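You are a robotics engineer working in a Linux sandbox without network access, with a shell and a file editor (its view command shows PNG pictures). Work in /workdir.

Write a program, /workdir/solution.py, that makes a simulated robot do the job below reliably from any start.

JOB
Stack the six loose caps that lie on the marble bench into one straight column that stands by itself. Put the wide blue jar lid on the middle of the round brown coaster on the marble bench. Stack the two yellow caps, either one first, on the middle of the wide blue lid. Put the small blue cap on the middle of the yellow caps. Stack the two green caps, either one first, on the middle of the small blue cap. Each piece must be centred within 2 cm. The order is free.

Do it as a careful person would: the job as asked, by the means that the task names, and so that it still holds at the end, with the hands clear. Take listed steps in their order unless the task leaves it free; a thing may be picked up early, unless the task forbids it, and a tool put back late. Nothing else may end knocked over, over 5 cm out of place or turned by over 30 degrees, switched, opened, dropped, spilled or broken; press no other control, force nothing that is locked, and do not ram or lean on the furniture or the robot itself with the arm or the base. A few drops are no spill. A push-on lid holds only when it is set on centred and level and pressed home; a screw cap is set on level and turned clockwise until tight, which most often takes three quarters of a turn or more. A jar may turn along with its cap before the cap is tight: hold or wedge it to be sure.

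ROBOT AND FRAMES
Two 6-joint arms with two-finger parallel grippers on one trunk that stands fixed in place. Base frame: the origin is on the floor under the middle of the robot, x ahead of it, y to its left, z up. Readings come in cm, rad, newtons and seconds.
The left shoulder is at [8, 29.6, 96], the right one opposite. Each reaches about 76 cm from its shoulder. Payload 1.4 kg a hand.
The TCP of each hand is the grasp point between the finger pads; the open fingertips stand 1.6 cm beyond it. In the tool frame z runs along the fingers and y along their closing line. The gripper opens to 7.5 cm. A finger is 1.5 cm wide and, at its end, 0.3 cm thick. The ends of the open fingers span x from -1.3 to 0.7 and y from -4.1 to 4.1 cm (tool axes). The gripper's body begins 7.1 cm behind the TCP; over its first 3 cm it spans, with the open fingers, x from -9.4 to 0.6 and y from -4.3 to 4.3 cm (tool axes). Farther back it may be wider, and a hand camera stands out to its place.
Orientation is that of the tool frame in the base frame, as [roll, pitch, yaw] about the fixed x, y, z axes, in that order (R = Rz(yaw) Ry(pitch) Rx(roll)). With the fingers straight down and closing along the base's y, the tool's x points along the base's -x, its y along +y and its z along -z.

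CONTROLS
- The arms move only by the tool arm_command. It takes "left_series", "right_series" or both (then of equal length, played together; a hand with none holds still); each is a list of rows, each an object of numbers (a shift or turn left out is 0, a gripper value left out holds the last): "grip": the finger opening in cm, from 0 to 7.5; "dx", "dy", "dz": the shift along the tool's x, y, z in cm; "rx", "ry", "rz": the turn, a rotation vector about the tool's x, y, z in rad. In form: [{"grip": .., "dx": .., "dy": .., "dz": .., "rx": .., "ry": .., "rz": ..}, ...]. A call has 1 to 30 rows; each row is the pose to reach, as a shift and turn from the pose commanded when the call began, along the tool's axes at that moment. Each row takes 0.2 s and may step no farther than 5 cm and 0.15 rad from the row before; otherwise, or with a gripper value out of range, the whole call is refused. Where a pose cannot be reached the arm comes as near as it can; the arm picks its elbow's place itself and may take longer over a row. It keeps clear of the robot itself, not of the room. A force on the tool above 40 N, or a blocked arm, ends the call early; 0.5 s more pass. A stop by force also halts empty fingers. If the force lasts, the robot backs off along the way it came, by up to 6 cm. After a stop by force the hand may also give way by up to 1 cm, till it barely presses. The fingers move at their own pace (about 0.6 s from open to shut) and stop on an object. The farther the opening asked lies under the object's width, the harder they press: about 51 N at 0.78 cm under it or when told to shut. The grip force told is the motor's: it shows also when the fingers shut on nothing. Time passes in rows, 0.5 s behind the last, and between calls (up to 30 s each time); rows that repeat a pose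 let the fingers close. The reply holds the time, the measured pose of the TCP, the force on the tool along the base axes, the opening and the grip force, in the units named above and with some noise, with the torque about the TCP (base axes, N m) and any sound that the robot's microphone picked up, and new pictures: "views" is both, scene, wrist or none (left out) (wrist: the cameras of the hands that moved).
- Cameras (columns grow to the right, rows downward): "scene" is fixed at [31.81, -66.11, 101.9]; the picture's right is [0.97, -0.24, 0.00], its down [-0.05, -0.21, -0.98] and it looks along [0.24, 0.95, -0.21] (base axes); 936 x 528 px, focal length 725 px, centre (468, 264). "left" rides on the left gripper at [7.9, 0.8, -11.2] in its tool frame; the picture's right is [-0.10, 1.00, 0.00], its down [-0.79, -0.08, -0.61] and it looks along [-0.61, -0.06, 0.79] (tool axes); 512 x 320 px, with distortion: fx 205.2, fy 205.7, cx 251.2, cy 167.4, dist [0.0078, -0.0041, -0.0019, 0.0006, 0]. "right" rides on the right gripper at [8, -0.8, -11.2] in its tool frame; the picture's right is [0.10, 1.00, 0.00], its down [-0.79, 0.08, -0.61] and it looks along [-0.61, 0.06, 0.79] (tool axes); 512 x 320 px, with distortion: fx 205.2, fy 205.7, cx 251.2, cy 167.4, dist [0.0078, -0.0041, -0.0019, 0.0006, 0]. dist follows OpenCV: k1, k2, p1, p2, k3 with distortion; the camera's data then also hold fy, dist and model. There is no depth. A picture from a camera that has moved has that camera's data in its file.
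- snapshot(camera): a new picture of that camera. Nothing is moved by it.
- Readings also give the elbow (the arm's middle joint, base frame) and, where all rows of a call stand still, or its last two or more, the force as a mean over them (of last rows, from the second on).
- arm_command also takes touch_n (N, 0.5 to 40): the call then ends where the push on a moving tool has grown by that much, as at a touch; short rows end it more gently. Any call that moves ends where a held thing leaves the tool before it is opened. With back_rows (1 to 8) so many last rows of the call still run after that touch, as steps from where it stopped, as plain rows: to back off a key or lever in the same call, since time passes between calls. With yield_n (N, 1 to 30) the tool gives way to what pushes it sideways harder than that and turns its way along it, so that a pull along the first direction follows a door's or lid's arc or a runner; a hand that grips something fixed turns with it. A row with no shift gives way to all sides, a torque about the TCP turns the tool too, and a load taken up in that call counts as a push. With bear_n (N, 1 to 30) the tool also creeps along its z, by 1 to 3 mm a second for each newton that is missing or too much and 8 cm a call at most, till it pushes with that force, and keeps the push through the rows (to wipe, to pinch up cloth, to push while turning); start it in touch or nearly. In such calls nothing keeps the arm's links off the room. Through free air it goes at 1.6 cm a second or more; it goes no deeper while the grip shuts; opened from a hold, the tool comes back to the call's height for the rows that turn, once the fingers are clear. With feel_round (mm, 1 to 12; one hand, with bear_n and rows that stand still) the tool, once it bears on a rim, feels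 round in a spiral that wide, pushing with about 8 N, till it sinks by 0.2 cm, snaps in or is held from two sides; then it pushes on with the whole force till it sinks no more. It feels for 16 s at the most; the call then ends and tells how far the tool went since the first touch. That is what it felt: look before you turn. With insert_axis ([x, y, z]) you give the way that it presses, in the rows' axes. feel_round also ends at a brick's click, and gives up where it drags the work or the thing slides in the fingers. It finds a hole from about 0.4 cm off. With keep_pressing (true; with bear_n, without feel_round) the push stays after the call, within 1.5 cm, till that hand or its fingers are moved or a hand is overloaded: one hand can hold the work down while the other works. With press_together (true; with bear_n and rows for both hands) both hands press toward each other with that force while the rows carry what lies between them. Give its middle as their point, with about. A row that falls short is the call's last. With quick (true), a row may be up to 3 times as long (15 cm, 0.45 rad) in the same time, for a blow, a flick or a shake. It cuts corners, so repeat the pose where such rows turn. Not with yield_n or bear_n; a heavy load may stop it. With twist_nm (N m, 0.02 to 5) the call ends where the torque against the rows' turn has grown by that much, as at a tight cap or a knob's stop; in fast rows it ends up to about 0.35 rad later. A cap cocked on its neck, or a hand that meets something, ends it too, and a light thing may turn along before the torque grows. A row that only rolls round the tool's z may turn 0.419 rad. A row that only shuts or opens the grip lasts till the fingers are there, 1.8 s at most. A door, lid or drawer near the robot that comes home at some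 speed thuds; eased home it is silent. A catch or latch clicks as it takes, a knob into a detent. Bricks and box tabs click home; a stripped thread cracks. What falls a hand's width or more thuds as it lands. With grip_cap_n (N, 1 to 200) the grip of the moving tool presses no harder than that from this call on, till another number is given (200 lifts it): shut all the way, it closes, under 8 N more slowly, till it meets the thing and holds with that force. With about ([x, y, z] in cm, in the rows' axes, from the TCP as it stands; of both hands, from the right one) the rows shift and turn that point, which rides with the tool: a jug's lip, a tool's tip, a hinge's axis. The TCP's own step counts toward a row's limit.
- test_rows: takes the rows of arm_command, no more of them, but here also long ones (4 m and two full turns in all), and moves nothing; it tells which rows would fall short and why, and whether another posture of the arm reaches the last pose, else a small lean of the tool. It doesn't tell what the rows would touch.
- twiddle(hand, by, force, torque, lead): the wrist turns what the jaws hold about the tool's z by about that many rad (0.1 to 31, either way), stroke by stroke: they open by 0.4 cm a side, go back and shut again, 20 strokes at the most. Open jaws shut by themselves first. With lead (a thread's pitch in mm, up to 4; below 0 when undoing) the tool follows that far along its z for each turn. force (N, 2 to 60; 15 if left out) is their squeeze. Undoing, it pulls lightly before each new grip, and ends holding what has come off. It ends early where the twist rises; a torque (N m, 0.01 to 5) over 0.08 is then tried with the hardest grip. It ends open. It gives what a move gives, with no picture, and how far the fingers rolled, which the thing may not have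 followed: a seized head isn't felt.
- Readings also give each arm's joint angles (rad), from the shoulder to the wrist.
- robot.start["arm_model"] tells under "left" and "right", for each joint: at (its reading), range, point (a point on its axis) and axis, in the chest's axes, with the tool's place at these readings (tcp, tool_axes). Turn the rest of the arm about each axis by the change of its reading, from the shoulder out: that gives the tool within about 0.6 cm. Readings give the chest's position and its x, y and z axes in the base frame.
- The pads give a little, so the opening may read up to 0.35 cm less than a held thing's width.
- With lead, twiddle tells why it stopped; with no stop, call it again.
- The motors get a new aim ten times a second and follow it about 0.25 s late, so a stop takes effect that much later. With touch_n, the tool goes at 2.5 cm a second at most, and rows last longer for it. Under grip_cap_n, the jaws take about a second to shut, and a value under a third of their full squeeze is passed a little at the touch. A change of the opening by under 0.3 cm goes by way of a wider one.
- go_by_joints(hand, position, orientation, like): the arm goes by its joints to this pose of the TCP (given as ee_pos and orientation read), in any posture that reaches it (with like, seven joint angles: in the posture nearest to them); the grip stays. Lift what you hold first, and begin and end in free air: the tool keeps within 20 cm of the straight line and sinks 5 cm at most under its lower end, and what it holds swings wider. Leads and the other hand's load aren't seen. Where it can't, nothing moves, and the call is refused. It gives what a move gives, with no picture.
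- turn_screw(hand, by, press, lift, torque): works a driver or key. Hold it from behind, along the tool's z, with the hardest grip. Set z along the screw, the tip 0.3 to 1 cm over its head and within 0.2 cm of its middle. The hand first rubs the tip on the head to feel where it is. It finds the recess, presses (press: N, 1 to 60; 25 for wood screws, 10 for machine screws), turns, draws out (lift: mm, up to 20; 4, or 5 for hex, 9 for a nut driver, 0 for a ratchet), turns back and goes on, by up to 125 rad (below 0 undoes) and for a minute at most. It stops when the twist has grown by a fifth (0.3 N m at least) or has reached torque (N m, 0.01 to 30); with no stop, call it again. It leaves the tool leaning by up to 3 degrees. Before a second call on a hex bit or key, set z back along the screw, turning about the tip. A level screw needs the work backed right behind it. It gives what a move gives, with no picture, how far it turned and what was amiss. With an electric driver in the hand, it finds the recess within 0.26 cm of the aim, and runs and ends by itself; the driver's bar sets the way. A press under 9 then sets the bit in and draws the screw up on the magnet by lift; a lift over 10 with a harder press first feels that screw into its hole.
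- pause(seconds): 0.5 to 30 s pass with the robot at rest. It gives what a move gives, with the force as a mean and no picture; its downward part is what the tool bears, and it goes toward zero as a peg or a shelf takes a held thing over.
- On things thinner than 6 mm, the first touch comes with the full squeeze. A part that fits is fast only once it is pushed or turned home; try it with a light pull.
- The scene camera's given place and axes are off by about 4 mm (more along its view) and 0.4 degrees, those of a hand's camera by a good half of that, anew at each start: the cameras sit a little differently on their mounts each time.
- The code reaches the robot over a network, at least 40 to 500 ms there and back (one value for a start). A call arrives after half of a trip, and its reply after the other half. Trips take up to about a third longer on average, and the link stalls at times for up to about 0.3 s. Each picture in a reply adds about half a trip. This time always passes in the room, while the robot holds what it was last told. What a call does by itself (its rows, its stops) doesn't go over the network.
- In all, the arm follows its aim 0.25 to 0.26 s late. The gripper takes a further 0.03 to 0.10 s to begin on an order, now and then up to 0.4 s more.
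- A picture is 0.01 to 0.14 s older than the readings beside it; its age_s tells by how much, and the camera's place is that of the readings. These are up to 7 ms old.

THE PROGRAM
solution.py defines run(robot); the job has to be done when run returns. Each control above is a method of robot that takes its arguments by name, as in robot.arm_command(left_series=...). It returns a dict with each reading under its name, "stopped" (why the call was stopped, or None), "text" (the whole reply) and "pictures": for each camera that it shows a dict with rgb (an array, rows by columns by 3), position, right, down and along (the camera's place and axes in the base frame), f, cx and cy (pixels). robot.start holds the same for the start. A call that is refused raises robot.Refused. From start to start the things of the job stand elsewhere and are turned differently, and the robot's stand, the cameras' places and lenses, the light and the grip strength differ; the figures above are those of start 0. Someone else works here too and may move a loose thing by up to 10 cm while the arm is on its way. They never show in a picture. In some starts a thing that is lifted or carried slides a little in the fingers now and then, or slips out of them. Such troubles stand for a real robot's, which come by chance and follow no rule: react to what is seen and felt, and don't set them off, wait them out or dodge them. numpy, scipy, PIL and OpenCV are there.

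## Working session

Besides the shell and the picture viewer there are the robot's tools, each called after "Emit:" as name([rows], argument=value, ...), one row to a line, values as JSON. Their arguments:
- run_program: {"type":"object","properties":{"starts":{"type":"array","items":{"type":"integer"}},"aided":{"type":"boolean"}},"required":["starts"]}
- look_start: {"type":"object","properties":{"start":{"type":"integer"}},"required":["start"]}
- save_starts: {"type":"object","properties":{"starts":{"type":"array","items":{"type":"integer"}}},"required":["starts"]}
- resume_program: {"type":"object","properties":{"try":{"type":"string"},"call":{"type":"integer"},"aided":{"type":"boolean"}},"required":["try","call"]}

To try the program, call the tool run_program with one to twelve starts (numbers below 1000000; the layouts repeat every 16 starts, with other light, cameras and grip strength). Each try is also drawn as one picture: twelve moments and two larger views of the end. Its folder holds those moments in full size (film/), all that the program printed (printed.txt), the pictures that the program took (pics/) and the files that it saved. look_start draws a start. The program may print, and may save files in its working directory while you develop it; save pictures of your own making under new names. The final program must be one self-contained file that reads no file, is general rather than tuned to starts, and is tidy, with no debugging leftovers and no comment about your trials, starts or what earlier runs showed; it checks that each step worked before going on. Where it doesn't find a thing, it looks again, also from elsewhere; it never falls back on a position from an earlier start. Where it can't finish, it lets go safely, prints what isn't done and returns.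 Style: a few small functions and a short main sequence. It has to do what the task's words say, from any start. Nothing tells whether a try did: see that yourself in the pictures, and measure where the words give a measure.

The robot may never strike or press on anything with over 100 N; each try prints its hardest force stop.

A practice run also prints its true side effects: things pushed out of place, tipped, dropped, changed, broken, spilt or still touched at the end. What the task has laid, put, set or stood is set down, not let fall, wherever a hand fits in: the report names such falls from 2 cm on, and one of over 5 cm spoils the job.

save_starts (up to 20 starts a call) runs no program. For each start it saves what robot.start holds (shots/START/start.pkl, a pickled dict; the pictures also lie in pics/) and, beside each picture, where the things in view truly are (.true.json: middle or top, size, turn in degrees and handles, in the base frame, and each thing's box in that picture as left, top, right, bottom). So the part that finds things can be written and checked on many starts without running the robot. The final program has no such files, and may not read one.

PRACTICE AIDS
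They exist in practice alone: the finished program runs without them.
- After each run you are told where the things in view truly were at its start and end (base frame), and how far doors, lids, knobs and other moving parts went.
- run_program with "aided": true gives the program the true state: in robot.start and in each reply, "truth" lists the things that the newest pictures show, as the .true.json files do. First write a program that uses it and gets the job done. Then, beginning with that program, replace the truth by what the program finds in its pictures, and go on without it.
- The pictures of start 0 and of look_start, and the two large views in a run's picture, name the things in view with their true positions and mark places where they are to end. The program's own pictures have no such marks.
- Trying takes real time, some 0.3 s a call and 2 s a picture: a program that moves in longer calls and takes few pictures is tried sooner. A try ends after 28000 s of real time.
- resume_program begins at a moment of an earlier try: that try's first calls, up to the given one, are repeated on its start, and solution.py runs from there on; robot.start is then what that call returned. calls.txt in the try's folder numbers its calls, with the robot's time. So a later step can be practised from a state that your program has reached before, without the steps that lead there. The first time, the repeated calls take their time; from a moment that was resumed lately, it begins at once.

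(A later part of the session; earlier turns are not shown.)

```bash
cd /workdir && sed -n 660,1000p main.py; cat dev.py
```

```text
    spots = [np.array([x, y, BENCH + thing.kind.height / 2]) for x in np.arange(x0, x1, 4) for y in np.arange(y0, y1, 4)
             if cv2.pointPolygonTest(ground, (float(x), float(y)), False) >= 0]
    spots = [s for s in spots if all(apart(s, t.centre) > t.kind.radius + thing.kind.radius + 3.5 for t in world.standing())]
    return sorted(spots, key=lambda s: apart(s, thing.centre))


def within_reach(world, point):
    """The point itself, or one up to 1 cm nearer to an arm where it lies at the very end of the reach."""
    arm = nearest_arm(world, point)
    for inward in np.linspace(0, 1, 6):
        near = point + inward * unit((arm.pivots[0] - point) * [1, 1, 0])
        if arm.reaches(grasp_pose(GREEN, near + 8 * UP, leaning(arm.heading(point), 1.0)), 0.8):
            break
    return near


def column_place(world, column):
    """Where the centre of the next piece belongs."""
    centres = [thing.centre for thing in column[1:]]
    axis = (np.mean(centres, 0) + centres[-1]) / 2 if centres else within_reach(world, column[0].centre)
    return np.r_[axis[:2], column[-1].top + COLUMN[len(column)].height / 2]


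def lying_over(world, base, radius):
    """The things that stand higher than this one and reach into a circle around its middle, the topmost first."""
    over = [t for t in world.standing() if t.top > base.top + 0.4 and apart(t.centre, base.centre) < radius + t.kind.radius]
    return sorted(over, key=lambda t: -t.top)


def in_the_way(world, column):
    return lying_over(world, column[-1], COLUMN[len(column)].radius + 0.3)


def destinations(world, thing):
    """Places for a piece, the best first: the column if it is its turn, else bench spots from which it can get there."""
    column = world.column()
    due = column and thing.kind is COLUMN[len(column)] and set(in_the_way(world, column)) <= {thing}
    if due:
        yield column_place(world, column), column
    for spot in free_spots(world, thing)[:10]:
        if not due or plan_move(world, thing, spot, column_place(world, column)):
            yield spot, None
    if not thing.present:
        yield from ((spot, None) for spot in free_spots(world, thing))


# Motions

def cross(world, arm, pose):
    """Go to the pose along the lowest way that passes clear of everything."""
    now = arm.pose()
    for height in np.arange(min(now[2, 3], pose[2, 3]), 105, 0.5):
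        start, end = (shifted(p, max(0, height - p[2, 3]) * UP) for p in (now, pose))
        if clearance([between(start, end, share) for share in np.linspace(0, 1, 25)], arm.shape(), world.standing()) > 1.8:
            break
    if start[2, 3] > now[2, 3]:
        arm.move(start, stride=1.2)
    arm.move(end)
    if end[2, 3] > pose[2, 3]:
        arm.move(pose, stride=1.2)


def park(world, arm):
    if not arm.parked:
        place = arm.pivots[0] * [1, 1.2, 0] + [27, 0, 101]
        cross(world, arm, frame(leaning(arm.heading(place), 0.35), place))
        arm.fix_aim()
        arm.parked = True


def travel(world, arm, pose):
    for other in world.arms:
        if other is not arm:
            park(world, other)
    cross(world, arm, pose)


def overlook(world, arm, point, height, tilt):
    """Bring the hand's camera to where it looks down on the bench around a point."""
    heading = arm.heading(point)
    reach = np.clip(apart(point, arm.pivots[0]) - 13, 30, 50)
    place = arm.pivots[0] * [1, 1, 0] + [reach * np.cos(heading), reach * np.sin(heading), BENCH + height]
    travel(world, arm, frame(leaning(heading, tilt), place))


def calibrate(world, arm):
    """Find the camera's true mount from the fingertips, and the arm's errors from two looks at the bench."""
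    known = [t.centre for t in world.standing()]
    replies, fits = [], []
    for height, tilt in ((19, 0.3), (14, 0.75)):
        overlook(world, arm, np.mean(known, 0) if known else np.array([55.0, 0, 0]), height, tilt)
        replies.append(world.robot.snapshot(camera=arm.name))
    for reply in replies + [world.robot.start]:
        view = View(reply["pictures"][arm.name])
        view.pose = arm.mount
        fits.append(fit(view, "dark", partial(fingertips, arm.width), np.zeros(3), 1.0, view.cover([])))
    best = max(fits, key=lambda found: found.agreeing)
    if best.agreeing > 0.6:
        arm.mount = shifted(arm.mount, -best.centre)
    for reply in replies:
        world.take_in(arm, reply)


def watch(world, *eyes):
    """Look, and make sure that nothing has been moved; gives the things seen."""
    before = {thing: thing.centre for thing in world.standing()}
    seen = world.look(*eyes)
    for thing, place in before.items():
        if not thing.present or np.linalg.norm(thing.centre - place) > 1.5:
            raise Mishap(f"the {thing.kind.name} is not where it was")
    return seen


def line_up(world, arm, goal, within):
    """Close in on goal(), which follows the map; where friction leaves the hand too far off, rise and try anew."""
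    for attempt in range(6):
        for height in (2.1, 0.9, 0):
            arm.move(above(goal(), height), FINE)
            watch(world, arm)
        miss = arm.miss(goal())
        if np.hypot(*miss[:2]) < within + 0.03 * attempt and abs(miss[2]) < 0.22 + 0.03 * attempt:
            return
        arm.move(shifted(arm.pose(), UP), FINE)
    raise Mishap(f"the {arm.name} hand does not line up")


def pick_up(world, arm, thing, axes):
    kind = thing.kind

    def goal():
        return grasp_pose(kind, thing.centre, axes)
    travel(world, arm, above(goal(), HOVER))
    arm.grip(opening(kind))
    watch(world, world.scene)
    if thing not in watch(world, arm):
        raise Mishap(f"the {kind.name} is not seen in front of the fingers")
    line_up(world, arm, goal, 0.3)
    arm.grip(0)
    pose = arm.pose()
    if abs(arm.width - 2 * kind.radius) > 0.3:
        raise Mishap(f"the fingers closed to {arm.width} cm and not on the {kind.name}")
    arm.load = Load(thing, local(pose, thing.centre) * [1, 0, 1], unit(pose[2, :3] * [1, 0, 1]))
    thing.mapped = thing.present = False
    arm.move(shifted(pose, 2.2 * UP), stride=0.8)
    world.look(arm)


def set_down(world, arm, axes, place):
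    """Set the held piece down with its centre at place(), which follows the map."""
    thing = arm.load.thing

    def goal():
        return release_pose(arm.load, place(), axes)
    travel(world, arm, above(goal(), HOVER))
    watch(world, world.scene, arm)
    line_up(world, arm, goal, 0.35 if thing.kind is LID else 0.22)
    for under in world.standing():
        world.loosen(under.slot[:2], 0.1 * (under.kind is not COASTER and apart(under.centre, place()) < 2))
    world.put(thing, np.r_[apply(arm.pose(), arm.load.centre)[:2], place()[2]], 0.3, 0.03)
    arm.load = None
    arm.grip(opening(thing.kind))
    arm.move(above(arm.pose(), 2.0), stride=0.8)
    arm.move(above(arm.pose(), 3.0))
    if thing not in watch(world, world.scene, arm):
        raise Mishap(f"the {thing.kind.name} is not seen where it was set down")


def fetch(world):
    """Pick up the piece that is due, or first one that lies in its way."""
    column = world.column()
    if not column:
        raise Mishap("the coaster is not in sight")
    kind = COLUMN[len(column)]
    due = sorted((t for t in world.standing() if t.kind is kind and t not in column), key=lambda t: apart(t.centre, column[0].centre))
    for thing in in_the_way(world, column)[:1] or due:
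        thing = (lying_over(world, thing, thing.kind.radius - 0.3) + [thing])[0]
        for place, _ in destinations(world, thing):
            plan = plan_move(world, thing, thing.centre, place)
            if plan:
                return pick_up(world, plan[0], thing, plan[1])
    raise Mishap(f"no {kind.name} can be reached" if due else f"no {kind.name} is in sight")


def deliver(world, arm, places):
    """Set the held piece down at the first of these places that the arm can get it to."""
    for place, column in places:
        for least_elbow, slant in EASY + STRAINED:
            axes = setting_stance(world, arm, arm.load, place, slant, least_elbow - 0.05)
            if axes is not None:
                return set_down(world, arm, axes, partial(column_place, world, column) if column else place.copy)
    raise Mishap(f"there is no place for the {arm.load.thing.kind.name}")


def put_aside(world):
    for arm in world.arms:
        if arm.load:
            deliver(world, arm, [(spot, None) for spot in free_spots(world, arm.load.thing)])


def back_off(world):
    """Open the hands that hold nothing, lift them clear, and look afresh."""
    for arm in world.arms:
        if not arm.parked:
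            if not arm.holds():
                arm.load = None
                arm.grip(OPEN if arm.width > opening(YELLOW) + 0.5 else opening(YELLOW))
            if arm.pose()[2, 3] < BENCH + 15:
                arm.move(above(arm.pose(), 2.5), stride=1.2)
            arm.fix_aim()
            world.look(arm)
    world.look(world.scene)


def recover(world):
    """Back off; for what is still missing then, look from other sides as well."""
    back_off(world)
    if world.missing():
        put_aside(world)
    for side in (0, 12, -12):
        for arm in world.arms:
            if world.missing():
                overlook(world, arm, np.mean(world.ground or [[55, 0, 0]], 0) + [0, side, 0], 20 - abs(side) / 2, 0.3 + abs(side) / 40)
                world.look(world.scene, arm)


def withdraw(world):
    for arm in world.arms:
        park(world, arm)


def prepare(world):
    world.take_in(world.scene, world.robot.start)
    withdraw(world)
    for arm in world.arms:
        calibrate(world, arm)
    world.ground = [thing.centre for thing in world.standing()]


def advance(world):
    """Take the next step; True once the whole column is seen standing with the hands clear."""
    holder = next((arm for arm in world.arms if arm.load), None)
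    if not world.ground:
        prepare(world)
    elif holder:
        deliver(world, holder, destinations(world, holder.load.thing))
    elif len(world.column()) < len(COLUMN):
        fetch(world)
    else:
        withdraw(world)
        watch(world, world.scene)
        return len(world.column()) == len(COLUMN)
    return False


def give_up(world):
    for step in (back_off, put_aside, back_off, put_aside, withdraw):
        try:
            step(world)
        except Mishap as mishap:
            print(mishap)
    lacking = [kind.name for kind in COLUMN[max(1, len(world.column())):]]
    print("Not stacked: " + ", ".join(lacking) if lacking else "The column could not be checked with the hands clear.")


def run(robot):
    world, step, mishaps = World(robot), advance, 0
    for _ in range(70):
        try:
            if step(world):
                print("The six caps stand in one column on the coaster.")
                return
            step = advance
        except Mishap as mishap:
            print(f"{mishap}; looking again")
            step, mishaps = recover, mishaps + 1
            if mishaps > 12:
                break
    give_up(world)

# ---- development harness ----
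import pickle, time, traceback, copy
np.set_printoptions(precision=2, suppress=True, linewidth=200)
_run = run
DEV = dict(log=[], n=0, out=[], t=0, looks=[])
def say(*a): DEV['out'].append(' '.join(str(x) for x in a))
class Logger:
    def __init__(s, robot): s.r = robot; s.start = robot.start; s.Refused = robot.Refused
    def __getattr__(s, name):
        f = getattr(s.r, name)
        def call(**k):
            r = f(**k); DEV['n'] += 1; DEV['log'].append((name, k, r)); DEV['t'] = r.get('time_s') or DEV['t']
            if r.get('stopped') or 'sound' in r.get('text', ''): say('  !!', DEV['n'], name, r.get('stopped'), [l for l in r['text'].split('\n') if 'sound' in l])
            return r
        return call
def _wrap(cls, name, before=None, after=None):
    f = getattr(cls, name) if cls else globals()[name]
    def g(*a, **k):
        if before: before(*a, **k)
        r = f(*a, **k)
        if after: after(r, *a, **k)
        return r
    setattr(cls, name, g) if cls else globals().__setitem__(name, g)
def _short(t): return {'coaster': 'C', 'wide blue lid': 'L', 'yellow cap': 'Y', 'small blue cap': 'B', 'green cap': 'G'}[t.kind.name]
def _map(w): return ' '.join(f'{_short(t)}{t.centre}' for t in w.standing())
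def _before_look(w, eye, reply):
    idx = next((i + 1 for i, l in enumerate(DEV['log']) if l[2] is reply), 0)
    DEV['looks'].append(dict(n=idx, eye=eye.name, state=w.state.copy(), cov=w.cov.copy(), ground=list(w.ground),
        things=[{k: v for k, v in vars(t).items() if k not in ('kind', 'state', 'slot')} for t in w.things],
        eyes={e.name: dict(mount=e.mount, reading=e.reading, looked_from=e.looked_from, width=getattr(e, 'width', 0), joints=getattr(e, 'joints', 0), parked=getattr(e, 'parked', 0),
                           load=e.load and (w.things.index(e.load.thing), e.load.centre, e.load.up)) for e in w.arms + [w.scene]}))
    DEV['found'] = []
def _after_look(r, w, eye, reply):
    held = [a.load.thing for a in w.arms if a.load]
    s = ''.join('^' if t in held else _short(t) if t.seen else '!' if not t.present else '.' if t.seen is None else _short(t).lower() for t in w.things)
    ld = '' if not eye.load else f'load {eye.load.centre} pitch {np.degrees(np.arctan2(-eye.load.up[0], -eye.load.up[2])):.0f} w {eye.width}'
    tr = ''
    if eye.load and reply.get('truth'):
        c = apply(eye.pose(), eye.load.centre); T = min((t for t in reply['truth'] if t['name'] == 'lid'), key=lambda t: np.linalg.norm(c - t['centre']))
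        tr = f"est-true {c - T['centre']} tilt {T['tilt']}"
    say(f"  look#{DEV['looks'][-1]['n']} {eye.name} {s} {eye.pose()[:3, 3] if eye.name != 'scene' else ''} {ld} {tr} {' '.join(DEV['found'])}")
_wrap(World, 'take_in', before=_before_look, after=_after_look)
_wrap(World, 'search', after=lambda r, w, e, v, t: r and DEV['found'].append(f'found {_short(t)}{t.centre}'))
_wrap(Arm, 'move', after=lambda r, a, pose, stride=2.0: stride == FINE and say(f"    mv#{DEV['n']} miss {np.round(a.miss(pose) * 10)} q3 {a.joints[2]:.2f}"))
_wrap(Arm, 'grip', after=lambda r, a, w: say(f"    grip#{DEV['n']} {w:.1f} -> {a.width}"))
def _tilt(a, A, p): return f'tilt {np.degrees(np.arccos(-A[2, 2])):.0f} swing {np.degrees(np.arctan2(A[1, 2], A[0, 2]) - a.heading(p)):.0f}'
_wrap(None, 'pick_up', before=lambda w, a, t, A: say(f"PICK #{DEV['n']} t={DEV['t']} {t.kind.name} {t.centre} {a.name} {_tilt(a, A, t.centre)}"))
_wrap(None, 'set_down', before=lambda w, a, A, p: say(f"SET #{DEV['n']} {p()} {_tilt(a, A, p())}"), after=lambda r, w, *a: say('MAP', len(w.column()), _map(w)))
_wrap(None, 'calibrate', after=lambda r, w, a: say('CAL', a.name, np.degrees(w.state[a.slot][:3]), w.state[a.slot][3:], 'mount', a.mount[:3, 3]))
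_wrap(None, 'recover', before=lambda w: say('RECOVER', DEV['n']), after=lambda r, w: say('MAP', len(w.column()), _map(w)))
_wrap(Mishap, '__init__', before=lambda m, text: say('MISHAP', DEV['n'], text))
def run(robot):
    t0 = time.process_time()
    try: _run(Logger(robot))
    except Exception: say(traceback.format_exc()); print(traceback.format_exc())
    finally:
        say('END', DEV['t'], 'cpu', round(time.process_time() - t0))
        open('trace.txt', 'w').write('\n'.join(DEV['out']) + '\n')
        for _, _, r in DEV['log']:
            for p in r.get('pictures', {}).values(): p['rgb'] = cv2.imencode('.png', p['rgb'])[1]
        pickle.dump((robot.start, DEV['log']), open('log.pkl', 'wb')); pickle.dump(DEV['looks'], open('looks.pkl', 'wb'))
```

```bash
cd /workdir && cat dbg.py replay.py t15.py; ls runs | tail -30; cat t20.py
```

```text
"""dbg.py RUN n1 n2 ... : redo these looks with the present main.py and draw them"""
import pickle,types,json,sys,time,glob
import main
from main import *
from tools import montage
np.set_printoptions(precision=2,suppress=True,linewidth=200)
def maps(v):
    m=v.match;return np.uint8(np.clip(m['blue'][...,None]*[255,80,0]+m['green'][...,None]*[0,255,0]+m['yellow'][...,None]*[0,255,255]+m['cork'][...,None]*[0,0,255],0,255))
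def load(run):
    d=glob.glob(f'runs/{run}*')[0] if not run.startswith('runs') else run
    s,log=pickle.load(open(d+'/log.pkl','rb'));looks=pickle.load(open(d+'/looks.pkl','rb'))
    return s,log,looks
def reply_of(s,log,n):
    if n==0: return s
    r=dict(log[n-1][2]);r['pictures']={k:dict(p,rgb=cv2.imdecode(p['rgb'],1)) for k,p in r['pictures'].items()};return r
def world_at(s,L):
    w=World(types.SimpleNamespace(start=s));w.state[:]=L['state'];w.cov=L['cov'].copy();w.ground=L['ground']
    for t,d in zip(w.things,L['things']): vars(t).update(d)
    for e in w.arms+[w.scene]:
        d=dict(L['eyes'][e.name]);ld=d.pop('load');vars(e).update(d);e.load=ld and Load(w.things[ld[0]],ld[1],ld[2])
    return w,{e.name:e for e in w.arms+[w.scene]}[L['eye']]
def redo(w,eye,reply,verbose=True,zoom=3):
    rec=[];of=main.find
    def f(view,kind,guess,spread,hidden,reach,up=UP):
        r=of(view,kind,guess,spread,hidden,reach,up);body=cylinder(kind,up)
        p,n=silhouette(body,view,r.centre);px=view.project(p)
        rec.append((kind,view.project(silhouette(body,view,guess)[0]),px,sample(hidden,px)[0]>=.5,r,view))
        if verbose: print('   ',kind.name,'guess',guess,'fit-guess',r.centre-guess,'vis %.2f agr %.2f reach %d'%(r.visible,r.agreeing,reach),'depth %.3f'%(view.depth(r.centre)/view.depth(guess)))
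        return r
    main.find=f
    try: w.take_in(eye,reply)
    finally: main.find=of
    v=View(reply['pictures'][eye.name]);ims=[]
    for base in (np.uint8(np.clip(v.rgb[...,::-1]*(150/max(np.median(v.rgb.max(2)),90)),0,255)),maps(v)):
        im=cv2.resize(base,None,fx=zoom,fy=zoom,interpolation=cv2.INTER_CUBIC)
        for kind,g,px,hid,r,_ in rec:
            for q,h in zip(px,hid): cv2.circle(im,tuple(np.int32((q+.5)*zoom*16)),16,(255,0,255) if h else (255,255,255) if r.agreeing>.5 else (0,0,255),-1,shift=4)
        ims.append(im)
    return ims,rec
def code(w):
    held=[a.load.thing for a in w.arms if a.load]
    return ''.join('^' if t in held else 'X' if t.seen else '!' if not t.present else '.' if t.seen is None else '-' for t in w.things)
if __name__=='__main__':
    s,log,looks=load(sys.argv[1]);T=[]
    for n in map(int,sys.argv[2:]):
        L=next(l for l in looks if l['n']==n);w,eye=world_at(s,L);print('look',n,eye.name)
        ims,rec=redo(w,eye,reply_of(s,log,n),zoom=2);print('  ->',code(w))
        T+=[im[416:,360:1384] if eye.name=='scene' else im for im in ims]
    montage(T,'v/a.png',2,.9 if len(T)>2 else 1)
"""replay.py [-v] RUN... : run the present perception over a log, and compare with the truth"""
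from dbg import *
KN=[LID,COASTER,YELLOW,YELLOW,BLUE,GREEN,GREEN]
def truths(s,log):
    f=lambda r:[t for t in r.get('truth',[]) if t['name'] in('lid','coaster')]
    P=[np.array(t['centre']) for t in f(s)];size=[max(t['size']) for t in f(s)];out=[list(P)]
    for _,_,r in log:
        tr=f(r);used=set();ui=set()
        for d,i,j in sorted((np.linalg.norm(P[i]-t['centre'])+(100 if abs(max(t['size'])-size[i])>.3 else 0),i,j) for i in range(len(P)) for j,t in enumerate(tr)):
            if i not in ui and j not in used: ui.add(i);used.add(j);P[i]=np.array(tr[j]['centre'])
        out.append(list(P))
    return out
def replay(run,verbose=False,upto=9999,hook=None):
    s,log,looks=load(run);w=World(types.SimpleNamespace(start=s));A={a.name:a for a in w.arms};T=truths(s,log);done=0;E=[];odd=[]
    def true(n,c,kind): return min((p for p,k in zip(T[n],KN) if k is kind),key=lambda p:np.linalg.norm(p-c)) if T[n] else c
    for L in looks:
        if L['n']>upto: break
        for n in range(done+1,L['n']+1):
            name,k,r=log[n-1]
            if name=='snapshot': continue
            a=A[k.get('hand') or ('left' if 'left_series' in k else 'right')];g=k.get(a.name+'_series',[{}])[0].get('grip')
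            if g and a.load:
                if a.holds():
                    t=a.load.thing;c=apply(a.pose(),a.load.centre);base=max([x for x in w.standing() if apart(x.centre,c)<x.kind.radius],key=lambda x:x.top,default=None)
                    if base: E.append((c-base.centre)-(true(n-1,c,t.kind)-true(n-1,base.centre,base.kind)))
                    for u in w.standing(): w.loosen(u.slot[:2],.1*(u.kind is not COASTER and apart(u.centre,c)<2))
                    w.put(t,np.r_[c[:2],(base.top if base else BENCH)+t.kind.height/2],.3,.03)
                a.load=None
            a.read(r)
            if g==0 and a.width>1:
                pose=a.pose();t=min((x for x in w.standing() if x.kind is not COASTER),key=lambda t:np.linalg.norm(t.centre-apply(pose,PAD)))
                a.load=Load(t,local(pose,t.centre)*[1,0,1],unit(pose[2,:3]*[1,0,1]));t.mapped=t.present=False
        done=max(done,L['n'])
        for a in w.arms: a.mount=L['eyes'][a.name]['mount']
        eye=A.get(L['eye'],w.scene);before=[(t.present,t.centre) for t in w.things]
        if hook: hook(w,eye,L,reply_of(s,log,L['n']))
        else: w.take_in(eye,reply_of(s,log,L['n']))
        c=code(w);jump=[f'{t.kind.name}{t.centre}' for t,(p,q) in zip(w.things,before) if L['n'] and t.present and (not p or np.linalg.norm(t.centre-q)>.7)]
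        if '-' in c or '!' in c or jump: odd.append(f"{L['n']}{eye.name[0]}:{c}{jump or ''}")
        if verbose: print(L['n'],eye.name,c,jump or '',eye.load.centre if eye.load else '')
    err=np.array([t.centre-true(done,t.centre,t.kind) for t in w.standing()])
    return w,np.array(E),err,odd
if __name__=='__main__':
    v='-v' in sys.argv;ALL=[]
    for run in [a for a in sys.argv[1:] if a!='-v']:
        w,E,err,odd=replay(run,v,136 if run.endswith('010_start7') else 9999);ALL+=list(E)
        print(run,'col',len(w.column()),'rel err mm',' '.join(str(np.int32(np.round(e*10))) for e in E),'| map spread',(err-err[1:].mean(0))[0,:2],abs(err[1:]-err[1:].mean(0)).max(0),odd)
    ALL=np.array(ALL);print('mean',ALL.mean(0),'rms',np.sqrt((ALL**2).mean(0)))
from replay import *
ALL=[];S=[];O=[];C=[]
for run in sys.argv[1:]:
    s,log,looks=load(run);T=truths(s,log)
    def true(n,c,kind): return min((p for p,k in zip(T[n],KN) if k is kind),key=lambda p:np.linalg.norm(p-c))
    def hook(w,eye,L,r):
        w.take_in(eye,r);n=L['n'];col=w.column()
        if len(col)>1 and not eye.load:
            e=[x.centre-true(n,x.centre,x.kind) for x in col];C.append(e[1]-e[0]);S.extend(np.diff(e[1:],axis=0))
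        if eye.load:
            c=apply(eye.pose(),eye.load.centre);t=eye.load.thing
            base=max([x for x in w.standing() if apart(x.centre,c)<3.5 and x.top<c[2]],key=lambda x:x.top,default=None)
            if base and c[2]-base.top-t.kind.height/2<1.4: ALL.append(turn([0,0,-eye.heading(c)])@(c-true(n,c,t.kind)-base.centre+true(n,base.centre,base.kind)))
    O+=[run[-2:]+':'+o for o in replay(run,False,136 if run.endswith('010_start7') else 9999,hook)[3] if not o.startswith(('6l','0s'))]
f=lambda A:f"rms {np.round(10*np.sqrt(np.mean(np.square(A),0)),1)} max {np.round(10*np.abs(A).max(0),1)}"
print('load',f(ALL),'| column',f(S),'| lid-coaster',f(C),O)
010_start6
010_start7
011_start10
011_start11
011_start12
011_start13
011_start14
011_start15
011_start16
011_start23
011_start4
011_start9
012_start17
012_start20
012_start22
012_start24
012_start25
012_start28
012_start30
012_start32
013_start18
013_start19
013_start21
013_start26
013_start27
013_start29
013_start31
013_start39
013_start44
013_start48
from replay import *
import fr
np.set_printoptions(precision=2,suppress=True,linewidth=200,formatter={'float':lambda x:'%5.2f'%x})
rows=[]
for run in sorted(glob.glob('runs/'+(sys.argv[1] if len(sys.argv)>1 else '01[01]*'))):
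    s,log,looks=load(run);T=truths(s,log);M={m['i']:m for m in fr.moves(run+'/log.pkl')};held=None
    for n,(name,k,r) in enumerate(log,1):
        if n not in M: continue
        m=M[n];a=m['arm'];g=k[a.name+'_series'][0].get('grip');P=a.forward(m['q'])[0]
        if g and held and held[0] is a:
            i=held[1];b=n-1;kind=KN[i];z=T[b][i][2]
            under=[j for j in range(7) if j!=i and apart(T[b][j],T[b][i])<KN[j].radius+kind.radius and T[b][j][2]<z]
            if under:
                j=max(under,key=lambda j:T[b][j][2]);e=min(n+2,len(T)-1)
                gp=z-kind.height/2-T[b][j][2]-KN[j].height/2
                rows.append((gp,f"{run[5:]:12s} {n:3d} {kind.name[:6]:6s} gap {gp:5.2f} off {apart(T[b][i],T[b][j]):.2f} -> {apart(T[e][i],T[e][j]):.2f} moved {apart(T[e][i],T[b][i]):.2f} under moved {apart(T[e][j],T[b][j]):.2f} q3 {m['q'][2]:.2f} handdz {P[2,3]-a.forward(m['q0'])[0][2,3]:.2f}"))
        if g: held=None
        if g==0: held=(a,min([0,2,3,4,5,6],key=lambda i:np.linalg.norm(T[n][i]-P[:3,3])))
for _,l in sorted(rows): print(l)
```

```bash
cd /workdir && grep -n -A45 "^SET" runs/013_start44/trace.txt | sed -n 1,5p >/dev/null; awk '/^SET/{c++} c==2||c==3' runs/013_start44/trace.txt | cut -c1-170 | head -90
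```

```text
SET #63 [69.69  4.9  75.85] tilt 55 swing 0
  look#65 scene CL^YBGG    
  look#66 left CL^.... [66.83  6.22 80.82] load [ 0.2  -0.02  1.56] pitch 49 w 3.06 est-true [-0.3   0.18  0.06] tilt 6 
    mv#67 miss [ 3. -1.  5.] q3 0.98
  look#68 left CL^.... [67.17  5.91 78.86] load [ 0.27 -0.01  1.5 ] pitch 49 w 3.06 est-true [-0.36  0.21 -0.04] tilt 5 
    mv#69 miss [-0. -1. -1.] q3 0.87
  look#70 left CL^.... [68.19  5.56 78.23] load [ 0.3  -0.    1.48] pitch 49 w 3.06 est-true [-0.44  0.28 -0.06] tilt 6 
    mv#71 miss [ 1. -1.  0.] q3 0.81
  look#72 left CL^.... [68.61  5.36 77.29] load [ 0.13 -0.04  1.69] pitch 49 w 3.06 est-true [-0.19  0.05  0.01] tilt 5 
    grip#73 5.4 -> 5.47
  look#76 scene CLYYBGG    
  look#77 left CLY.... [65.68  6.51 81.84]   
MAP 3 C[70.05  4.85 72.3 ] L[69.78  4.96 73.9 ] Y[69.69  4.9  75.86] Y[44.56  9.28 72.65] B[59.6  -9.83 72.66] G[44.55 -1.76 72.56] G[49.56 -9.8  72.53]
PICK #77 t=102.0 yellow cap [44.56  9.28 72.65] left tilt 49 swing 0
    grip#79 5.4 -> 5.47
  look#80 scene CLYYBGG    
  look#81 left CL.Y.GG [41.74 10.98 77.36]   
    mv#82 miss [ 1. -0.  3.] q3 2.34
  look#83 left CL.Y.GG [42.6  10.31 75.72]   
    mv#84 miss [ 0. -0.  1.] q3 2.30
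  look#85 left CL.Y.GG [43.24  9.92 74.61]   
    mv#86 miss [0. 0. 1.] q3 2.27
  look#87 left C..Y.GG [43.63  9.56 73.74]   
    grip#88 0.0 -> 3.09
  look#90 left CLY^BGG [43.67  9.55 76.05] load [0.32 0.01 1.34] pitch 49 w 3.09 est-true [-0.42  0.27  0.03] tilt 1 
SET #90 [69.71  4.94 77.16] tilt 55 swing 0
  look#92 scene CLY^BGG    
  look#93 left CLY^... [66.74  5.99 82.02] load [ 0.61 -0.02  1.57] pitch 49 w 3.06 est-true [-0.3   0.23  0.01] tilt 2 
    mv#94 miss [ 2. -3.  1.] q3 0.96
  look#95 left CLY^... [67.51  6.01 80.96] load [ 0.58 -0.02  1.67] pitch 49 w 3.06 est-true [-0.23  0.11  0.02] tilt 2 
    mv#96 miss [1. 1. 0.] q3 0.88
  look#97 left CLY^... [68.17  5.65 79.82] load [ 0.57 -0.03  1.72] pitch 49 w 3.06 est-true [-0.14  0.11 -0.04] tilt 2 
    mv#98 miss [-0.  0. -1.] q3 0.81
  look#99 left CLY^... [68.8   5.45 79.03] load [ 0.74 -0.    1.55] pitch 49 w 3.06 est-true [-0.32  0.23 -0.05] tilt 3 
    mv#100 miss [-0.  1.  5.] q3 0.80
    mv#101 miss [2. 0. 6.] q3 0.94
  look#102 left CLY^... [67.51  5.88 80.5 ] load [ 0.6  -0.02  1.64] pitch 49 w 3.06 est-true [-0.18  0.2   0.05] tilt 2 
    mv#103 miss [-0.  1. -2.] q3 0.87
  look#104 left CLY^... [68.34  5.54 80.09] load [ 0.55 -0.03  1.73] pitch 49 w 3.06 est-true [-0.14  0.11 -0.05] tilt 3 
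    mv#105 miss [ 2. -2.  2.] q3 0.84
  look#106 left CLY^... [68.43  5.52 78.85] load [ 0.78 -0.01  1.49] pitch 49 w 3.06 est-true [-0.37  0.24 -0.05] tilt 2 
    mv#107 miss [ 3. -3.  8.] q3 0.85
    mv#108 miss [ 2. -0.  5.] q3 0.93
  look#109 left CLY^... [67.51  5.77 80.56] load [ 0.61 -0.01  1.63] pitch 49 w 3.06 est-true [-0.2   0.11  0.01] tilt 1 
    mv#110 miss [ 0.  1. -2.] q3 0.88
  look#111 left CLY^... [68.21  5.45 80.09] load [ 0.54 -0.03  1.76] pitch 49 w 3.06 est-true [-0.04  0.1  -0.06] tilt 3 
    mv#112 miss [ 1. -2.  3.] q3 0.84
  look#113 left CLY^... [68.45  5.41 78.71] load [0.82 0.   1.44] pitch 49 w 3.06 est-true [-0.39  0.36 -0.09] tilt 2 
    mv#114 miss [ 3. -1.  9.] q3 0.84
    mv#115 miss [ 2. -1.  6.] q3 0.93
  look#116 left CLY^... [67.62  5.75 80.44] load [ 0.61 -0.01  1.63] pitch 49 w 3.06 est-true [-0.19  0.19  0.09] tilt 2 
    mv#117 miss [-1.  0. -4.] q3 0.89
  look#118 left CLY^... [68.32  5.57 80.07] load [ 0.56 -0.03  1.71] pitch 49 w 3.06 est-true [-0.08  0.15  0.04] tilt 3 
    mv#119 miss [ 3. -1.  3.] q3 0.85
  look#120 left CLY^... [68.44  5.55 78.72] load [ 0.81 -0.    1.45] pitch 49 w 3.06 est-true [-0.4   0.28 -0.08] tilt 2 
    mv#121 miss [-0.  0. -2.] q3 0.85
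    mv#122 miss [2. 0. 5.] q3 0.93
  look#123 left CLY^... [67.67  5.77 80.58] load [ 0.6  -0.02  1.64] pitch 49 w 3.06 est-true [-0.23  0.09  0.03] tilt 2 
    mv#124 miss [-0.  2. -0.] q3 0.88
  look#125 left CLY^... [68.31  5.49 79.94] load [ 0.55 -0.03  1.73] pitch 49 w 3.06 est-true [-0.17  0.05  0.  ] tilt 3 
    mv#126 miss [ 1. -1.  1.] q3 0.84
  look#127 left CLY^... [68.52  5.44 78.86] load [ 0.78 -0.    1.49] pitch 49 w 3.06 est-true [-0.37  0.25 -0.04] tilt 2 
    mv#128 miss [-1.  2. -1.] q3 0.82
    mv#129 miss [ 0. -1.  4.] q3 0.93
  look#130 left CLY^... [67.72  5.78 80.65] load [ 0.6  -0.02  1.65] pitch 49 w 3.06 est-true [-0.17  0.19  0.1 ] tilt 2 
    mv#131 miss [-4.  1. -5.] q3 0.86
  look#132 left CLY^... [68.65  5.43 80.29] load [ 0.55 -0.03  1.71] pitch 49 w 3.06 est-true [-0.15  0.11  0.07] tilt 3 
    mv#133 miss [-1.  1.  3.] q3 0.82
  look#134 left CLY^... [68.8   5.39 78.68] load [ 0.79 -0.    1.48] pitch 49 w 3.06 est-true [-0.4   0.2  -0.01] tilt 3 
    grip#135 5.4 -> 5.47
  look#138 scene CLYYBGG    
  look#139 left CLYY... [65.94  6.59 83.15]   
MAP 4 C[70.09  4.84 72.28] L[69.8   4.95 73.89] Y[69.65  4.92 75.89] Y[69.55  5.12 77.19] B[59.62 -9.85 72.66] G[44.56 -1.81 72.57] G[49.57 -9.85 72.54]
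PICK #139 t=168.2 small blue cap [59.62 -9.85 72.66] left tilt 52 swing 0
    grip#141 5.5 -> 5.47
  look#142 scene CLYYBGG    
  look#143 left CLYYB.G [57.11 -7.98 77.4 ]   
    mv#144 miss [-1.  0. -1.] q3 1.02
  look#145 left ....B.G [57.97 -8.63 76.  ]   
    mv#146 miss [-1. -1. -1.] q3 0.94
  look#147 left ....B.G [58.54 -8.95 74.76]   
    mv#148 miss [-2.  1. -2.] q3 0.85
  look#149 left ....B.G [59.04 -9.32 73.86]   
    grip#150 0.0 -> 3.06
  look#152 left ....^.G [58.85 -9.16 75.45] load [ 0.54 -0.01  1.3 ] pitch 52 w 3.06 est-true [-0.41  0.22  0.03] tilt 1 
```

```bash
cd /workdir && awk '/^PICK/{c++} c>=4' runs/013_start48/trace.txt | cut -c1-170 | head -130
```

```text
PICK #97 t=97.0 yellow cap [64.59 20.12 72.64] left tilt 52 swing 0
    grip#99 5.4 -> 5.51
  look#100 scene CLYYBGG    
  look#101 left CL.YB.. [61.4  20.5  77.35]   
    mv#102 miss [-1.  0.  0.] q3 1.73
  look#103 left CL.Y... [62.51 20.41 75.93]   
    mv#104 miss [-0. -0.  1.] q3 1.68
  look#105 left CL.Y... [63.18 20.42 74.61]   
    mv#106 miss [0. 2. 1.] q3 1.65
  look#107 left CL.Y... [63.77 20.28 73.69]   
    grip#108 0.0 -> 3.08
  look#110 left CL.^... [63.89 20.28 75.75] load [0.66 0.02 1.22] pitch 52 w 3.08 est-true [-0.36  0.11  0.08] tilt 0 
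SET #110 [72.36  6.97 75.86] tilt 58 swing 0
  look#112 scene CLY^BGG    
  look#113 left CL.^... [69.74  7.97 81.12] load [0.65 0.01 1.17] pitch 52 w 3.08 est-true [-0.34  0.07  0.05] tilt 6 
    mv#114 miss [-0. -0. -1.] q3 1.09
  look#115 left CL.^... [70.53  7.62 79.6 ] load [0.69 0.02 1.1 ] pitch 52 w 3.08 est-true [-0.43  0.15  0.04] tilt 6 
    mv#116 miss [-0. -1. -1.] q3 1.01
  look#117 left CL.^... [71.21  7.37 78.34] load [ 0.6  -0.01  1.28] pitch 52 w 3.08 est-true [-0.26  0.11  0.06] tilt 6 
    mv#118 miss [-0.  0. -1.] q3 0.97
  look#119 left CL.^... [71.53  7.25 77.43] load [ 0.56 -0.02  1.31] pitch 52 w 3.08 est-true [-0.2   0.07  0.07] tilt 6 
    grip#120 5.4 -> 5.47
  look#123 scene CLYYBGG    
  look#124 left CL.YB.. [68.22  8.35 81.45]   
MAP 3 C[72.89  6.78 72.31] L[72.37  7.01 73.91] Y[49.55  9.19 72.68] Y[72.24  6.99 75.87] B[ 64.68 -10.03  72.65] G[49.61 -1.94 72.57] G[54.62 -9.99 72.52]
PICK #124 t=121.3 yellow cap [49.55  9.19 72.68] left tilt 52 swing 0
    grip#126 5.4 -> 5.47
  look#127 scene .LYYBGG    
  look#128 left CLY.BGG [46.46 11.1  77.45]   
    mv#129 miss [0. 0. 1.] q3 2.28
  look#130 left CLY.BGG [47.59 10.08 75.86]   
    mv#131 miss [-1. -0.  0.] q3 2.24
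  look#132 left CLY.BGG [48.26  9.77 74.68]   
    mv#133 miss [-1. -1.  1.] q3 2.21
  look#134 left CLY..G. [48.76  9.54 73.67]   
    grip#135 0.0 -> 3.08
  look#137 left CL^YBGG [48.7   9.5  75.86] load [0.49 0.   1.03] pitch 52 w 3.08 est-true [-0.64  0.17  0.14] tilt 0 
SET #137 [72.27  7.05 77.18] tilt 58 swing 0
  look#139 scene CL^YBGG    
  look#140 left CL^Y... [69.53  7.81 82.1 ] load [0.43 0.01 1.1 ] pitch 52 w 3.08 est-true [-0.3   0.19  0.05] tilt 6 
    mv#141 miss [1. 1. 1.] q3 1.10
  look#142 left CL^Y... [70.23  7.63 80.43] load [ 0.39 -0.01  1.18] pitch 52 w 3.08 est-true [-0.23  0.17  0.08] tilt 6 
    mv#143 miss [ 2.  1. -0.] q3 1.04
  look#144 left CL^Y... [70.84  7.43 79.45] load [ 0.4  -0.    1.15] pitch 52 w 3.08 est-true [-0.34  0.17  0.1 ] tilt 6 
    mv#145 miss [-1.  1. -1.] q3 0.96
  look#146 left CL^Y... [71.57  7.22 78.49] load [ 0.41 -0.01  1.14] pitch 52 w 3.08 est-true [-0.33  0.17  0.04] tilt 6 
    grip#147 5.4 -> 5.47
  look#150 scene CLYYBGG    
  look#151 left CLYYB.. [68.27  8.42 82.66]   
MAP 4 C[72.92  6.85 72.3 ] L[72.37  7.06 73.91] Y[72.25  6.99 77.18] Y[72.21  7.04 75.88] B[ 64.84 -10.04  72.65] G[49.67 -2.09 72.57] G[ 54.72 -10.07  72.52]
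PICK #151 t=145.7 small blue cap [ 64.84 -10.04  72.65] right tilt 49 swing 0
    grip#155 5.5 -> 5.51
  look#156 scene CLYYB.G    
  look#157 right CLYYB.G [ 62.21 -10.98  77.36]   
    mv#158 miss [ 0.  0. -1.] q3 1.39
  look#159 right CLYYB.G [ 62.98 -10.69  75.84]   
    mv#160 miss [-0.  0. -0.] q3 1.33
  look#161 right CLYYB.G [ 63.61 -10.38  74.63]   
    mv#162 miss [ 0. -1. -1.] q3 1.29
  look#163 right CL.YB.G [ 64.07 -10.16  73.85]   
    grip#164 0.0 -> 3.08
  look#166 right CLYY^.G [ 63.9  -10.19  75.79] load [0.45 0.03 1.3 ] pitch 49 w 3.08 est-true [-0.26  0.05  0.  ] tilt 1 
SET #166 [61.83 -6.04 72.65] tilt 49 swing 0
  look#168 scene CLYY^GG    
  look#169 right CL.Y^GG [58.94 -7.23 77.17] load [0.44 0.03 1.3 ] pitch 49 w 3.08 est-true [-0.34 -0.04 -0.03] tilt 1 
    mv#170 miss [-1.  1.  0.] q3 1.48
  look#171 right CL..^.G [60.09 -6.77 76.18] load [0.45 0.03 1.29] pitch 49 w 3.08 est-true [-0.29 -0.08 -0.  ] tilt 1 
    mv#172 miss [-1. -2. -0.] q3 1.42
  look#173 right CL..^.G [60.8  -6.39 74.88] load [0.44 0.03 1.32] pitch 49 w 3.08 est-true [-0.26  0.02 -0.01] tilt 0 
    mv#174 miss [1. 1. 2.] q3 1.39
  look#175 right CL..^.G [61.09 -6.28 73.98] load [0.4  0.03 1.37] pitch 49 w 3.08 est-true [-0.21  0.05 -0.02] tilt 0 
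    grip#176 5.5 -> 5.47
  look#179 scene CLYYBGG    
  look#180 right CL..BGG [58.18 -7.52 78.69]   
MAP 4 C[72.98  6.81 72.3 ] L[72.41  7.03 73.9 ] Y[72.24  7.   77.17] Y[72.18  7.05 75.89] B[61.7  -5.9  72.65] G[49.71 -2.11 72.57] G[ 54.78 -10.04  72.53]
PICK #180 t=180.4 small blue cap [61.7  -5.9  72.65] left tilt 52 swing 0
    grip#184 5.5 -> 5.47
  look#185 scene CLYYBGG    
  look#186 left CLYYB.G [59.4  -4.09 77.52]   
    mv#187 miss [-0. -0.  0.] q3 1.28
  look#188 left CLYYB.G [60.   -4.71 75.88]   
    mv#189 miss [-0. -0. -1.] q3 1.22
  look#190 left CLYYB.G [60.58 -5.17 74.83]   
    mv#191 miss [-0.  1. -2.] q3 1.17
  look#192 left CLYYB.G [61.01 -5.42 73.89]   
    grip#193 0.0 -> 3.06
  look#195 left CL.Y^.G [60.53 -5.2  75.32] load [ 0.24 -0.    1.62] pitch 52 w 3.06 est-true [-0.04 -0.11  0.02] tilt 1 
SET #195 [72.24  6.96 78.47] tilt 57 swing 0
  look#198 scene CLYY^GG    
  look#199 left .LYY^.. [68.82  8.01 83.12] load [0.2  0.   1.71] pitch 52 w 3.06 est-true [ 0.07 -0.03 -0.07] tilt 5 
    mv#200 miss [ 1.  0. -1.] q3 1.14
  look#201 left CLYY^.. [69.73  7.77 82.25] load [0.21 0.   1.68] pitch 52 w 3.06 est-true [ 0.06  0.05 -0.03] tilt 6 
    mv#202 miss [0. 0. 1.] q3 1.07
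  look#203 left CLYY^.. [70.46  7.56 80.79] load [ 0.22 -0.    1.68] pitch 52 w 3.06 est-true [0.08 0.04 0.  ] tilt 5 
    mv#204 miss [2. 2. 1.] q3 1.02
  look#205 left CL.Y^.. [70.9   7.39 79.86] load [ 0.31 -0.    1.61] pitch 52 w 3.06 est-true [-0.08 -0.01 -0.07] tilt 5 
    mv#206 miss [ 1. -1.  5.] q3 1.02
    mv#207 miss [3. 0. 7.] q3 1.12
  look#208 left CLYY^.. [69.58  7.9  81.18] load [0.21 0.   1.69] pitch 52 w 3.06 est-true [-0.01 -0.02  0.05] tilt 4 
    mv#209 miss [-4.  0. -6.] q3 1.06
  look#210 left .LYY^.. [70.94  7.51 81.64] load [0.17 0.01 1.77] pitch 52 w 3.06 est-true [ 0.18 -0.04 -0.03] tilt 7 
    mv#211 miss [ 1. -1.  3.] q3 1.03
  look#212 left CL.Y^.. [70.85  7.49 79.71] load [0.24 0.01 1.68] pitch 52 w 3.06 est-true [-0.05  0.08 -0.  ] tilt 5 
    grip#213 5.5 -> 5.45
  look#216 scene CL.YBGG    
  look#217 left CL.YB.. [67.68  8.64 83.93]   
MAP 5 C[72.98  6.81 72.29] L[72.43  7.03 73.89] Y[72.26  6.97 77.17] Y[72.22  7.02 75.91] B[71.9   7.08 78.47] G[49.75 -2.1  72.57] G[ 54.81 -10.06  72.54]
PICK #217 t=221.1 green cap [ 54.81 -10.06  72.54] left tilt 46 swing 0
    grip#219 5.0 -> 5.06
  look#220 scene CL.YBGG    
  look#221 left .....GG [52.81 -8.09 77.46]   
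    mv#222 miss [-1.  1. -2.] q3 1.36
  look#223 left .....GG [53.41 -8.91 75.98]   
    mv#224 miss [ 1.  0. -1.] q3 1.32
  look#225 left .....GG [53.76 -9.25 74.73]   
    mv#226 miss [ 0.  1. -0.] q3 1.27
  look#227 left .....GG [54.29 -9.63 73.88]   
    grip#228 0.0 -> 2.63
  look#230 left .....G^ [53.91 -9.43 75.46] load [ 0.34 -0.01  1.62] pitch 46 w 2.63 est-true [ 0.01 -0.22 -0.02] tilt 1 
SET #230 [72.04  7.07 79.67] tilt 55 swing 0
  look#233 scene CL.YBG^    
  look#234 left .L.YB.^ [68.94  8.1  85.14] load [ 0.26 -0.04  1.79] pitch 46 w 2.63 est-true [ 0.26 -0.07 -0.11] tilt 8 
    mv#235 miss [-1. -0. -0.] q3 1.07
  look#236 left .L.YB.^ [69.7   7.96 83.52] load [ 0.33 -0.03  1.63] pitch 46 w 2.63 est-true [ 0.07 -0.04  0.01] tilt 9 
    mv#237 miss [-0.  0. -0.] q3 1.00
  look#238 left CL.YB.^ [70.43  7.68 82.19] load [ 0.29 -0.03  1.73] pitch 46 w 2.63 est-true [ 0.2  -0.06 -0.04] tilt 9 
    mv#239 miss [1. 2. 1.] q3 0.96
  look#240 left CL.YB.^ [70.82  7.54 81.22] load [ 0.35 -0.02  1.7 ] pitch 46 w 2.63 est-true [ 0.12 -0.07 -0.05] tilt 8 
    grip#241 5.0 -> 5.02
  look#244 scene .L.YBGG    
```

```bash
cd /workdir && cp main.py main_v4.py && cat ed.py && (time python t15.py runs/013_start48 runs/013_start44 runs/013_start19 runs/013_start31) 2>&1 | tail -5
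```

```text
class Ed:
    def __init__(s,f='main.py'): s.f=f;s.s=open(f).read()
    def rep(s,a,b):
        assert s.s.count(a)==1,(s.s.count(a),a)
        s.s=s.s.replace(a,b)
    def span(s,start,end,new):
        i=s.s.index(start);j=s.s.index(end,i) if end else len(s.s)
        s.s=s.s[:i]+new+s.s[j:]
    def save(s): open(s.f,'w').write(s.s)
load rms [1.8 0.5 2.6] max [4.8 1.4 7.9] | column rms [0.4 0.4 0.8] max [1.6 1.8 1.3] | lid-coaster rms [0.4 0.5 0.1] max [1.3 1.9 0.2] ["48:271s:XXXXX.X['small blue cap[65.1  10.61 72.65]', 'green cap[64.62  8.42 72.54]']", '48:272l:.XXX.!.', '48:276l:.XXX.!.', '48:277s:XXXXX!X', '48:279s:XXXXX!X', "48:280l:XX..X!X['small blue cap[65.86  8.33 73.92]']", '48:284s:XXXXX!X', '48:285r:.XXXX!X', '48:289s:XXXXX!X', '48:290l:XXXX.!X', '48:294s:XXXXX!X', '48:295r:XXXXX!X', '48:299s:XXXXX!X', '48:300l:XXXX.!X', '48:304s:XXXXX!X', '48:305r:XXXX.!X', '48:310s:XXXXX!X', '48:311l:XXXX.!X', '48:315l:XXXX.!X', '48:316s:XXXXX!X', '48:318s:XXXXX!X', '48:319l:XX..X!X', '48:323s:XXXXX!X', '48:324r:.X.XX!X', '48:328s:XXXXX!X', '48:329l:XXXX.!X', '48:333s:XXXXX!X', '48:334r:XXXXX!X', '48:338s:XXXXX!X', '48:339l:XXXX.!X', '48:343s:XXXXX!X', '48:344r:XXXX.!X', '48:349s:XXXXX!X', '48:350l:XXXX.!X', '48:354l:XXXX.!X', '48:355s:XXXXX!X', '48:357s:XXXXX!X', '48:358l:XX..X!X', '48:362s:XXXXX!X', '48:363r:.XXXX!X', '48:367s:XXXXX!X', '48:368l:.XXX.!X', '48:372s:XXXXX!X', '48:373r:XXXXX!X', '48:377s:XXXXX!X', '48:378l:XXXX.!X', '48:382s:XXXXX!X', '48:383r:XXXX.!X', '48:388s:XXXXX!X', '48:389l:XXXX.!X', '48:393l:XXXX.!X', '48:394s:XXXXX!X', '48:396s:XXXXX!X', '48:397l:XX..X!X', '48:401s:XXXXX!X', '48:402r:.X.XX!X', '48:406s:XXXXX!X', '48:407l:.XXX.!X', '48:411s:XXXXX!X', '48:412r:XXXXX!X', '48:416s:XXXXX!X', '48:417l:XXXX.!X', '48:421s:XXXXX!X', '48:422r:XXXX.!X',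 '48:427s:XXXXX!X', '48:428l:XXXX.!X', '48:432l:XXXX.!X', '48:433s:XXXXX!X', '48:435s:XXXXX!X', '48:436l:XX..X!X', '48:440s:XXXXX!X', '48:441r:.X..X!X', '48:445s:XXXXX!X', '48:446l:.XXX.!X', '48:450s:XXXXX!X', '48:451r:XXXXX!X', '48:455s:XXXXX!X', '48:456l:XXXX.!X', '48:460s:XXXXX!X', '48:461r:XXXX.!X', '48:466s:XXXXX!X', '48:467l:XXXX.!X', '48:471l:XXXX.!X', '48:472s:XXXXX!X', '48:474s:XXXXX!X', '48:475l:XX..X!X', '48:479s:XXXXX!X', '48:480r:.X.XX!X', '48:484s:XXXXX!X', '48:485l:XXXX.!X', '48:489s:XXXXX!X', '48:490r:XXXXX!X', '48:494s:XXXXX!X', '48:495l:XXXX.!X', '48:499s:XXXXX!X', '48:500r:XXXX.!X', '48:505s:XXXXX!X', '48:506l:XXXX.!X', '48:510l:XXXX.!X', '48:511s:XXXXX!X', '48:513s:XXXXX!X', '48:514l:XX..X!X', '48:518s:XXXXX!X', '48:519r:.X.XX!X', '48:523s:XXXXX!X', '48:524l:.XXX.!X', '48:528s:XXXXX!X', '48:529r:XXXXX!X', '48:533s:XXXXX!X', '48:534l:XXXX.!X', '48:538s:XXXXX!X', '48:539r:XXXX.!X', '48:544s:XXXXX!X', '48:545l:XXXX.!X', '48:549l:XXXX.!X', '48:550s:XXXXX!X', '48:552s:XXXXX!X', '48:553l:XX..X!X', '48:557s:XXXXX!X', '48:558r:.X.XX!X', '48:562s:XXXXX!X', '48:563l:.XXX.!X', '48:567s:XXXXX!X', '48:568r:XXXXX!X', '48:572s:XXXXX!X', '48:573l:XXXX.!X', '48:577s:XXXXX!X', '48:578r:XXXX.!X', '48:583s:XXXXX!X', '48:584l:XXXX.!X', '48:588l:XXXX.!X', '48:589s:XXXXX!X', '48:591s:XXXXX!X', '48:592l:XX..X!X', '48:596s:XXXXX!X', '48:597r:.X.XX!X', '48:601s:XXXXX!X', '48:602l:XXXX.!X', '48:606s:XXXXX!X', '48:607r:XXXXX!X', '48:611s:XXXXX!X', '48:612l:XXXX.!X', '48:616s:XXXXX!X', '48:617r:XXXX.!X', '48:622s:XXXXX!X', '48:623l:XXXX.!X', '48:627l:XXXX.!X', '48:628s:XXXXX!X', '48:630s:XXXXX!X', '48:631l:XX..X!X', '48:635s:XXXXX!X', '48:636r:.X.XX!X', '48:640s:XXXXX!X', '48:641l:XXXX.!X', '48:645s:XXXXX!X', '48:646r:XXXXX!X', '48:650s:XXXXX!X', '48:651l:XXXX.!X', '48:655s:XXXXX!X',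 '48:656r:XXXX.!X', '48:661s:XXXXX!X', '48:662l:XXXX.!X', '48:666l:XXXX.!X', '48:667s:XXXXX!X', '48:669s:XXXXX!X', '48:670l:XX..X!X', '48:674s:XXXXX!X', '48:675r:.X.XX!X', '48:679s:XXXXX!X', '48:680l:XXXX.!X', '48:684s:XXXXX!X', '48:685r:XXXXX!X', '48:689s:XXXXX!X', '48:690l:XXXX.!X', '48:694s:XXXXX!X', '48:695r:XXXX.!X', '48:700s:XXXXX!X', '48:701l:XXXX.!X', '48:705l:XXXX.!X', '48:706s:XXXXX!X', '48:708s:XXXXX!X', '48:709l:XX..X!X', '48:713s:XXXXX!X', '48:714r:.X.XX!X', '48:718s:XXXXX!X', '48:719l:XXXX.!X', '48:723s:XXXXX!X', '48:724r:XXXXX!X', '48:728s:XXXXX!X', '48:729l:XXXX.!X', '48:733s:XXXXX!X', '48:734r:XXXX.!X', '48:739s:XXXXX!X', '48:740l:XXXX.!X', '48:744l:XXXX.!X', '48:745s:XXXXX!X', '48:749l:XXXX.!X', '48:750s:XXXXX!X', '31:26l:.XXX-XX']

real	0m39.906s
user	0m38.246s
sys	0m0.918s
```

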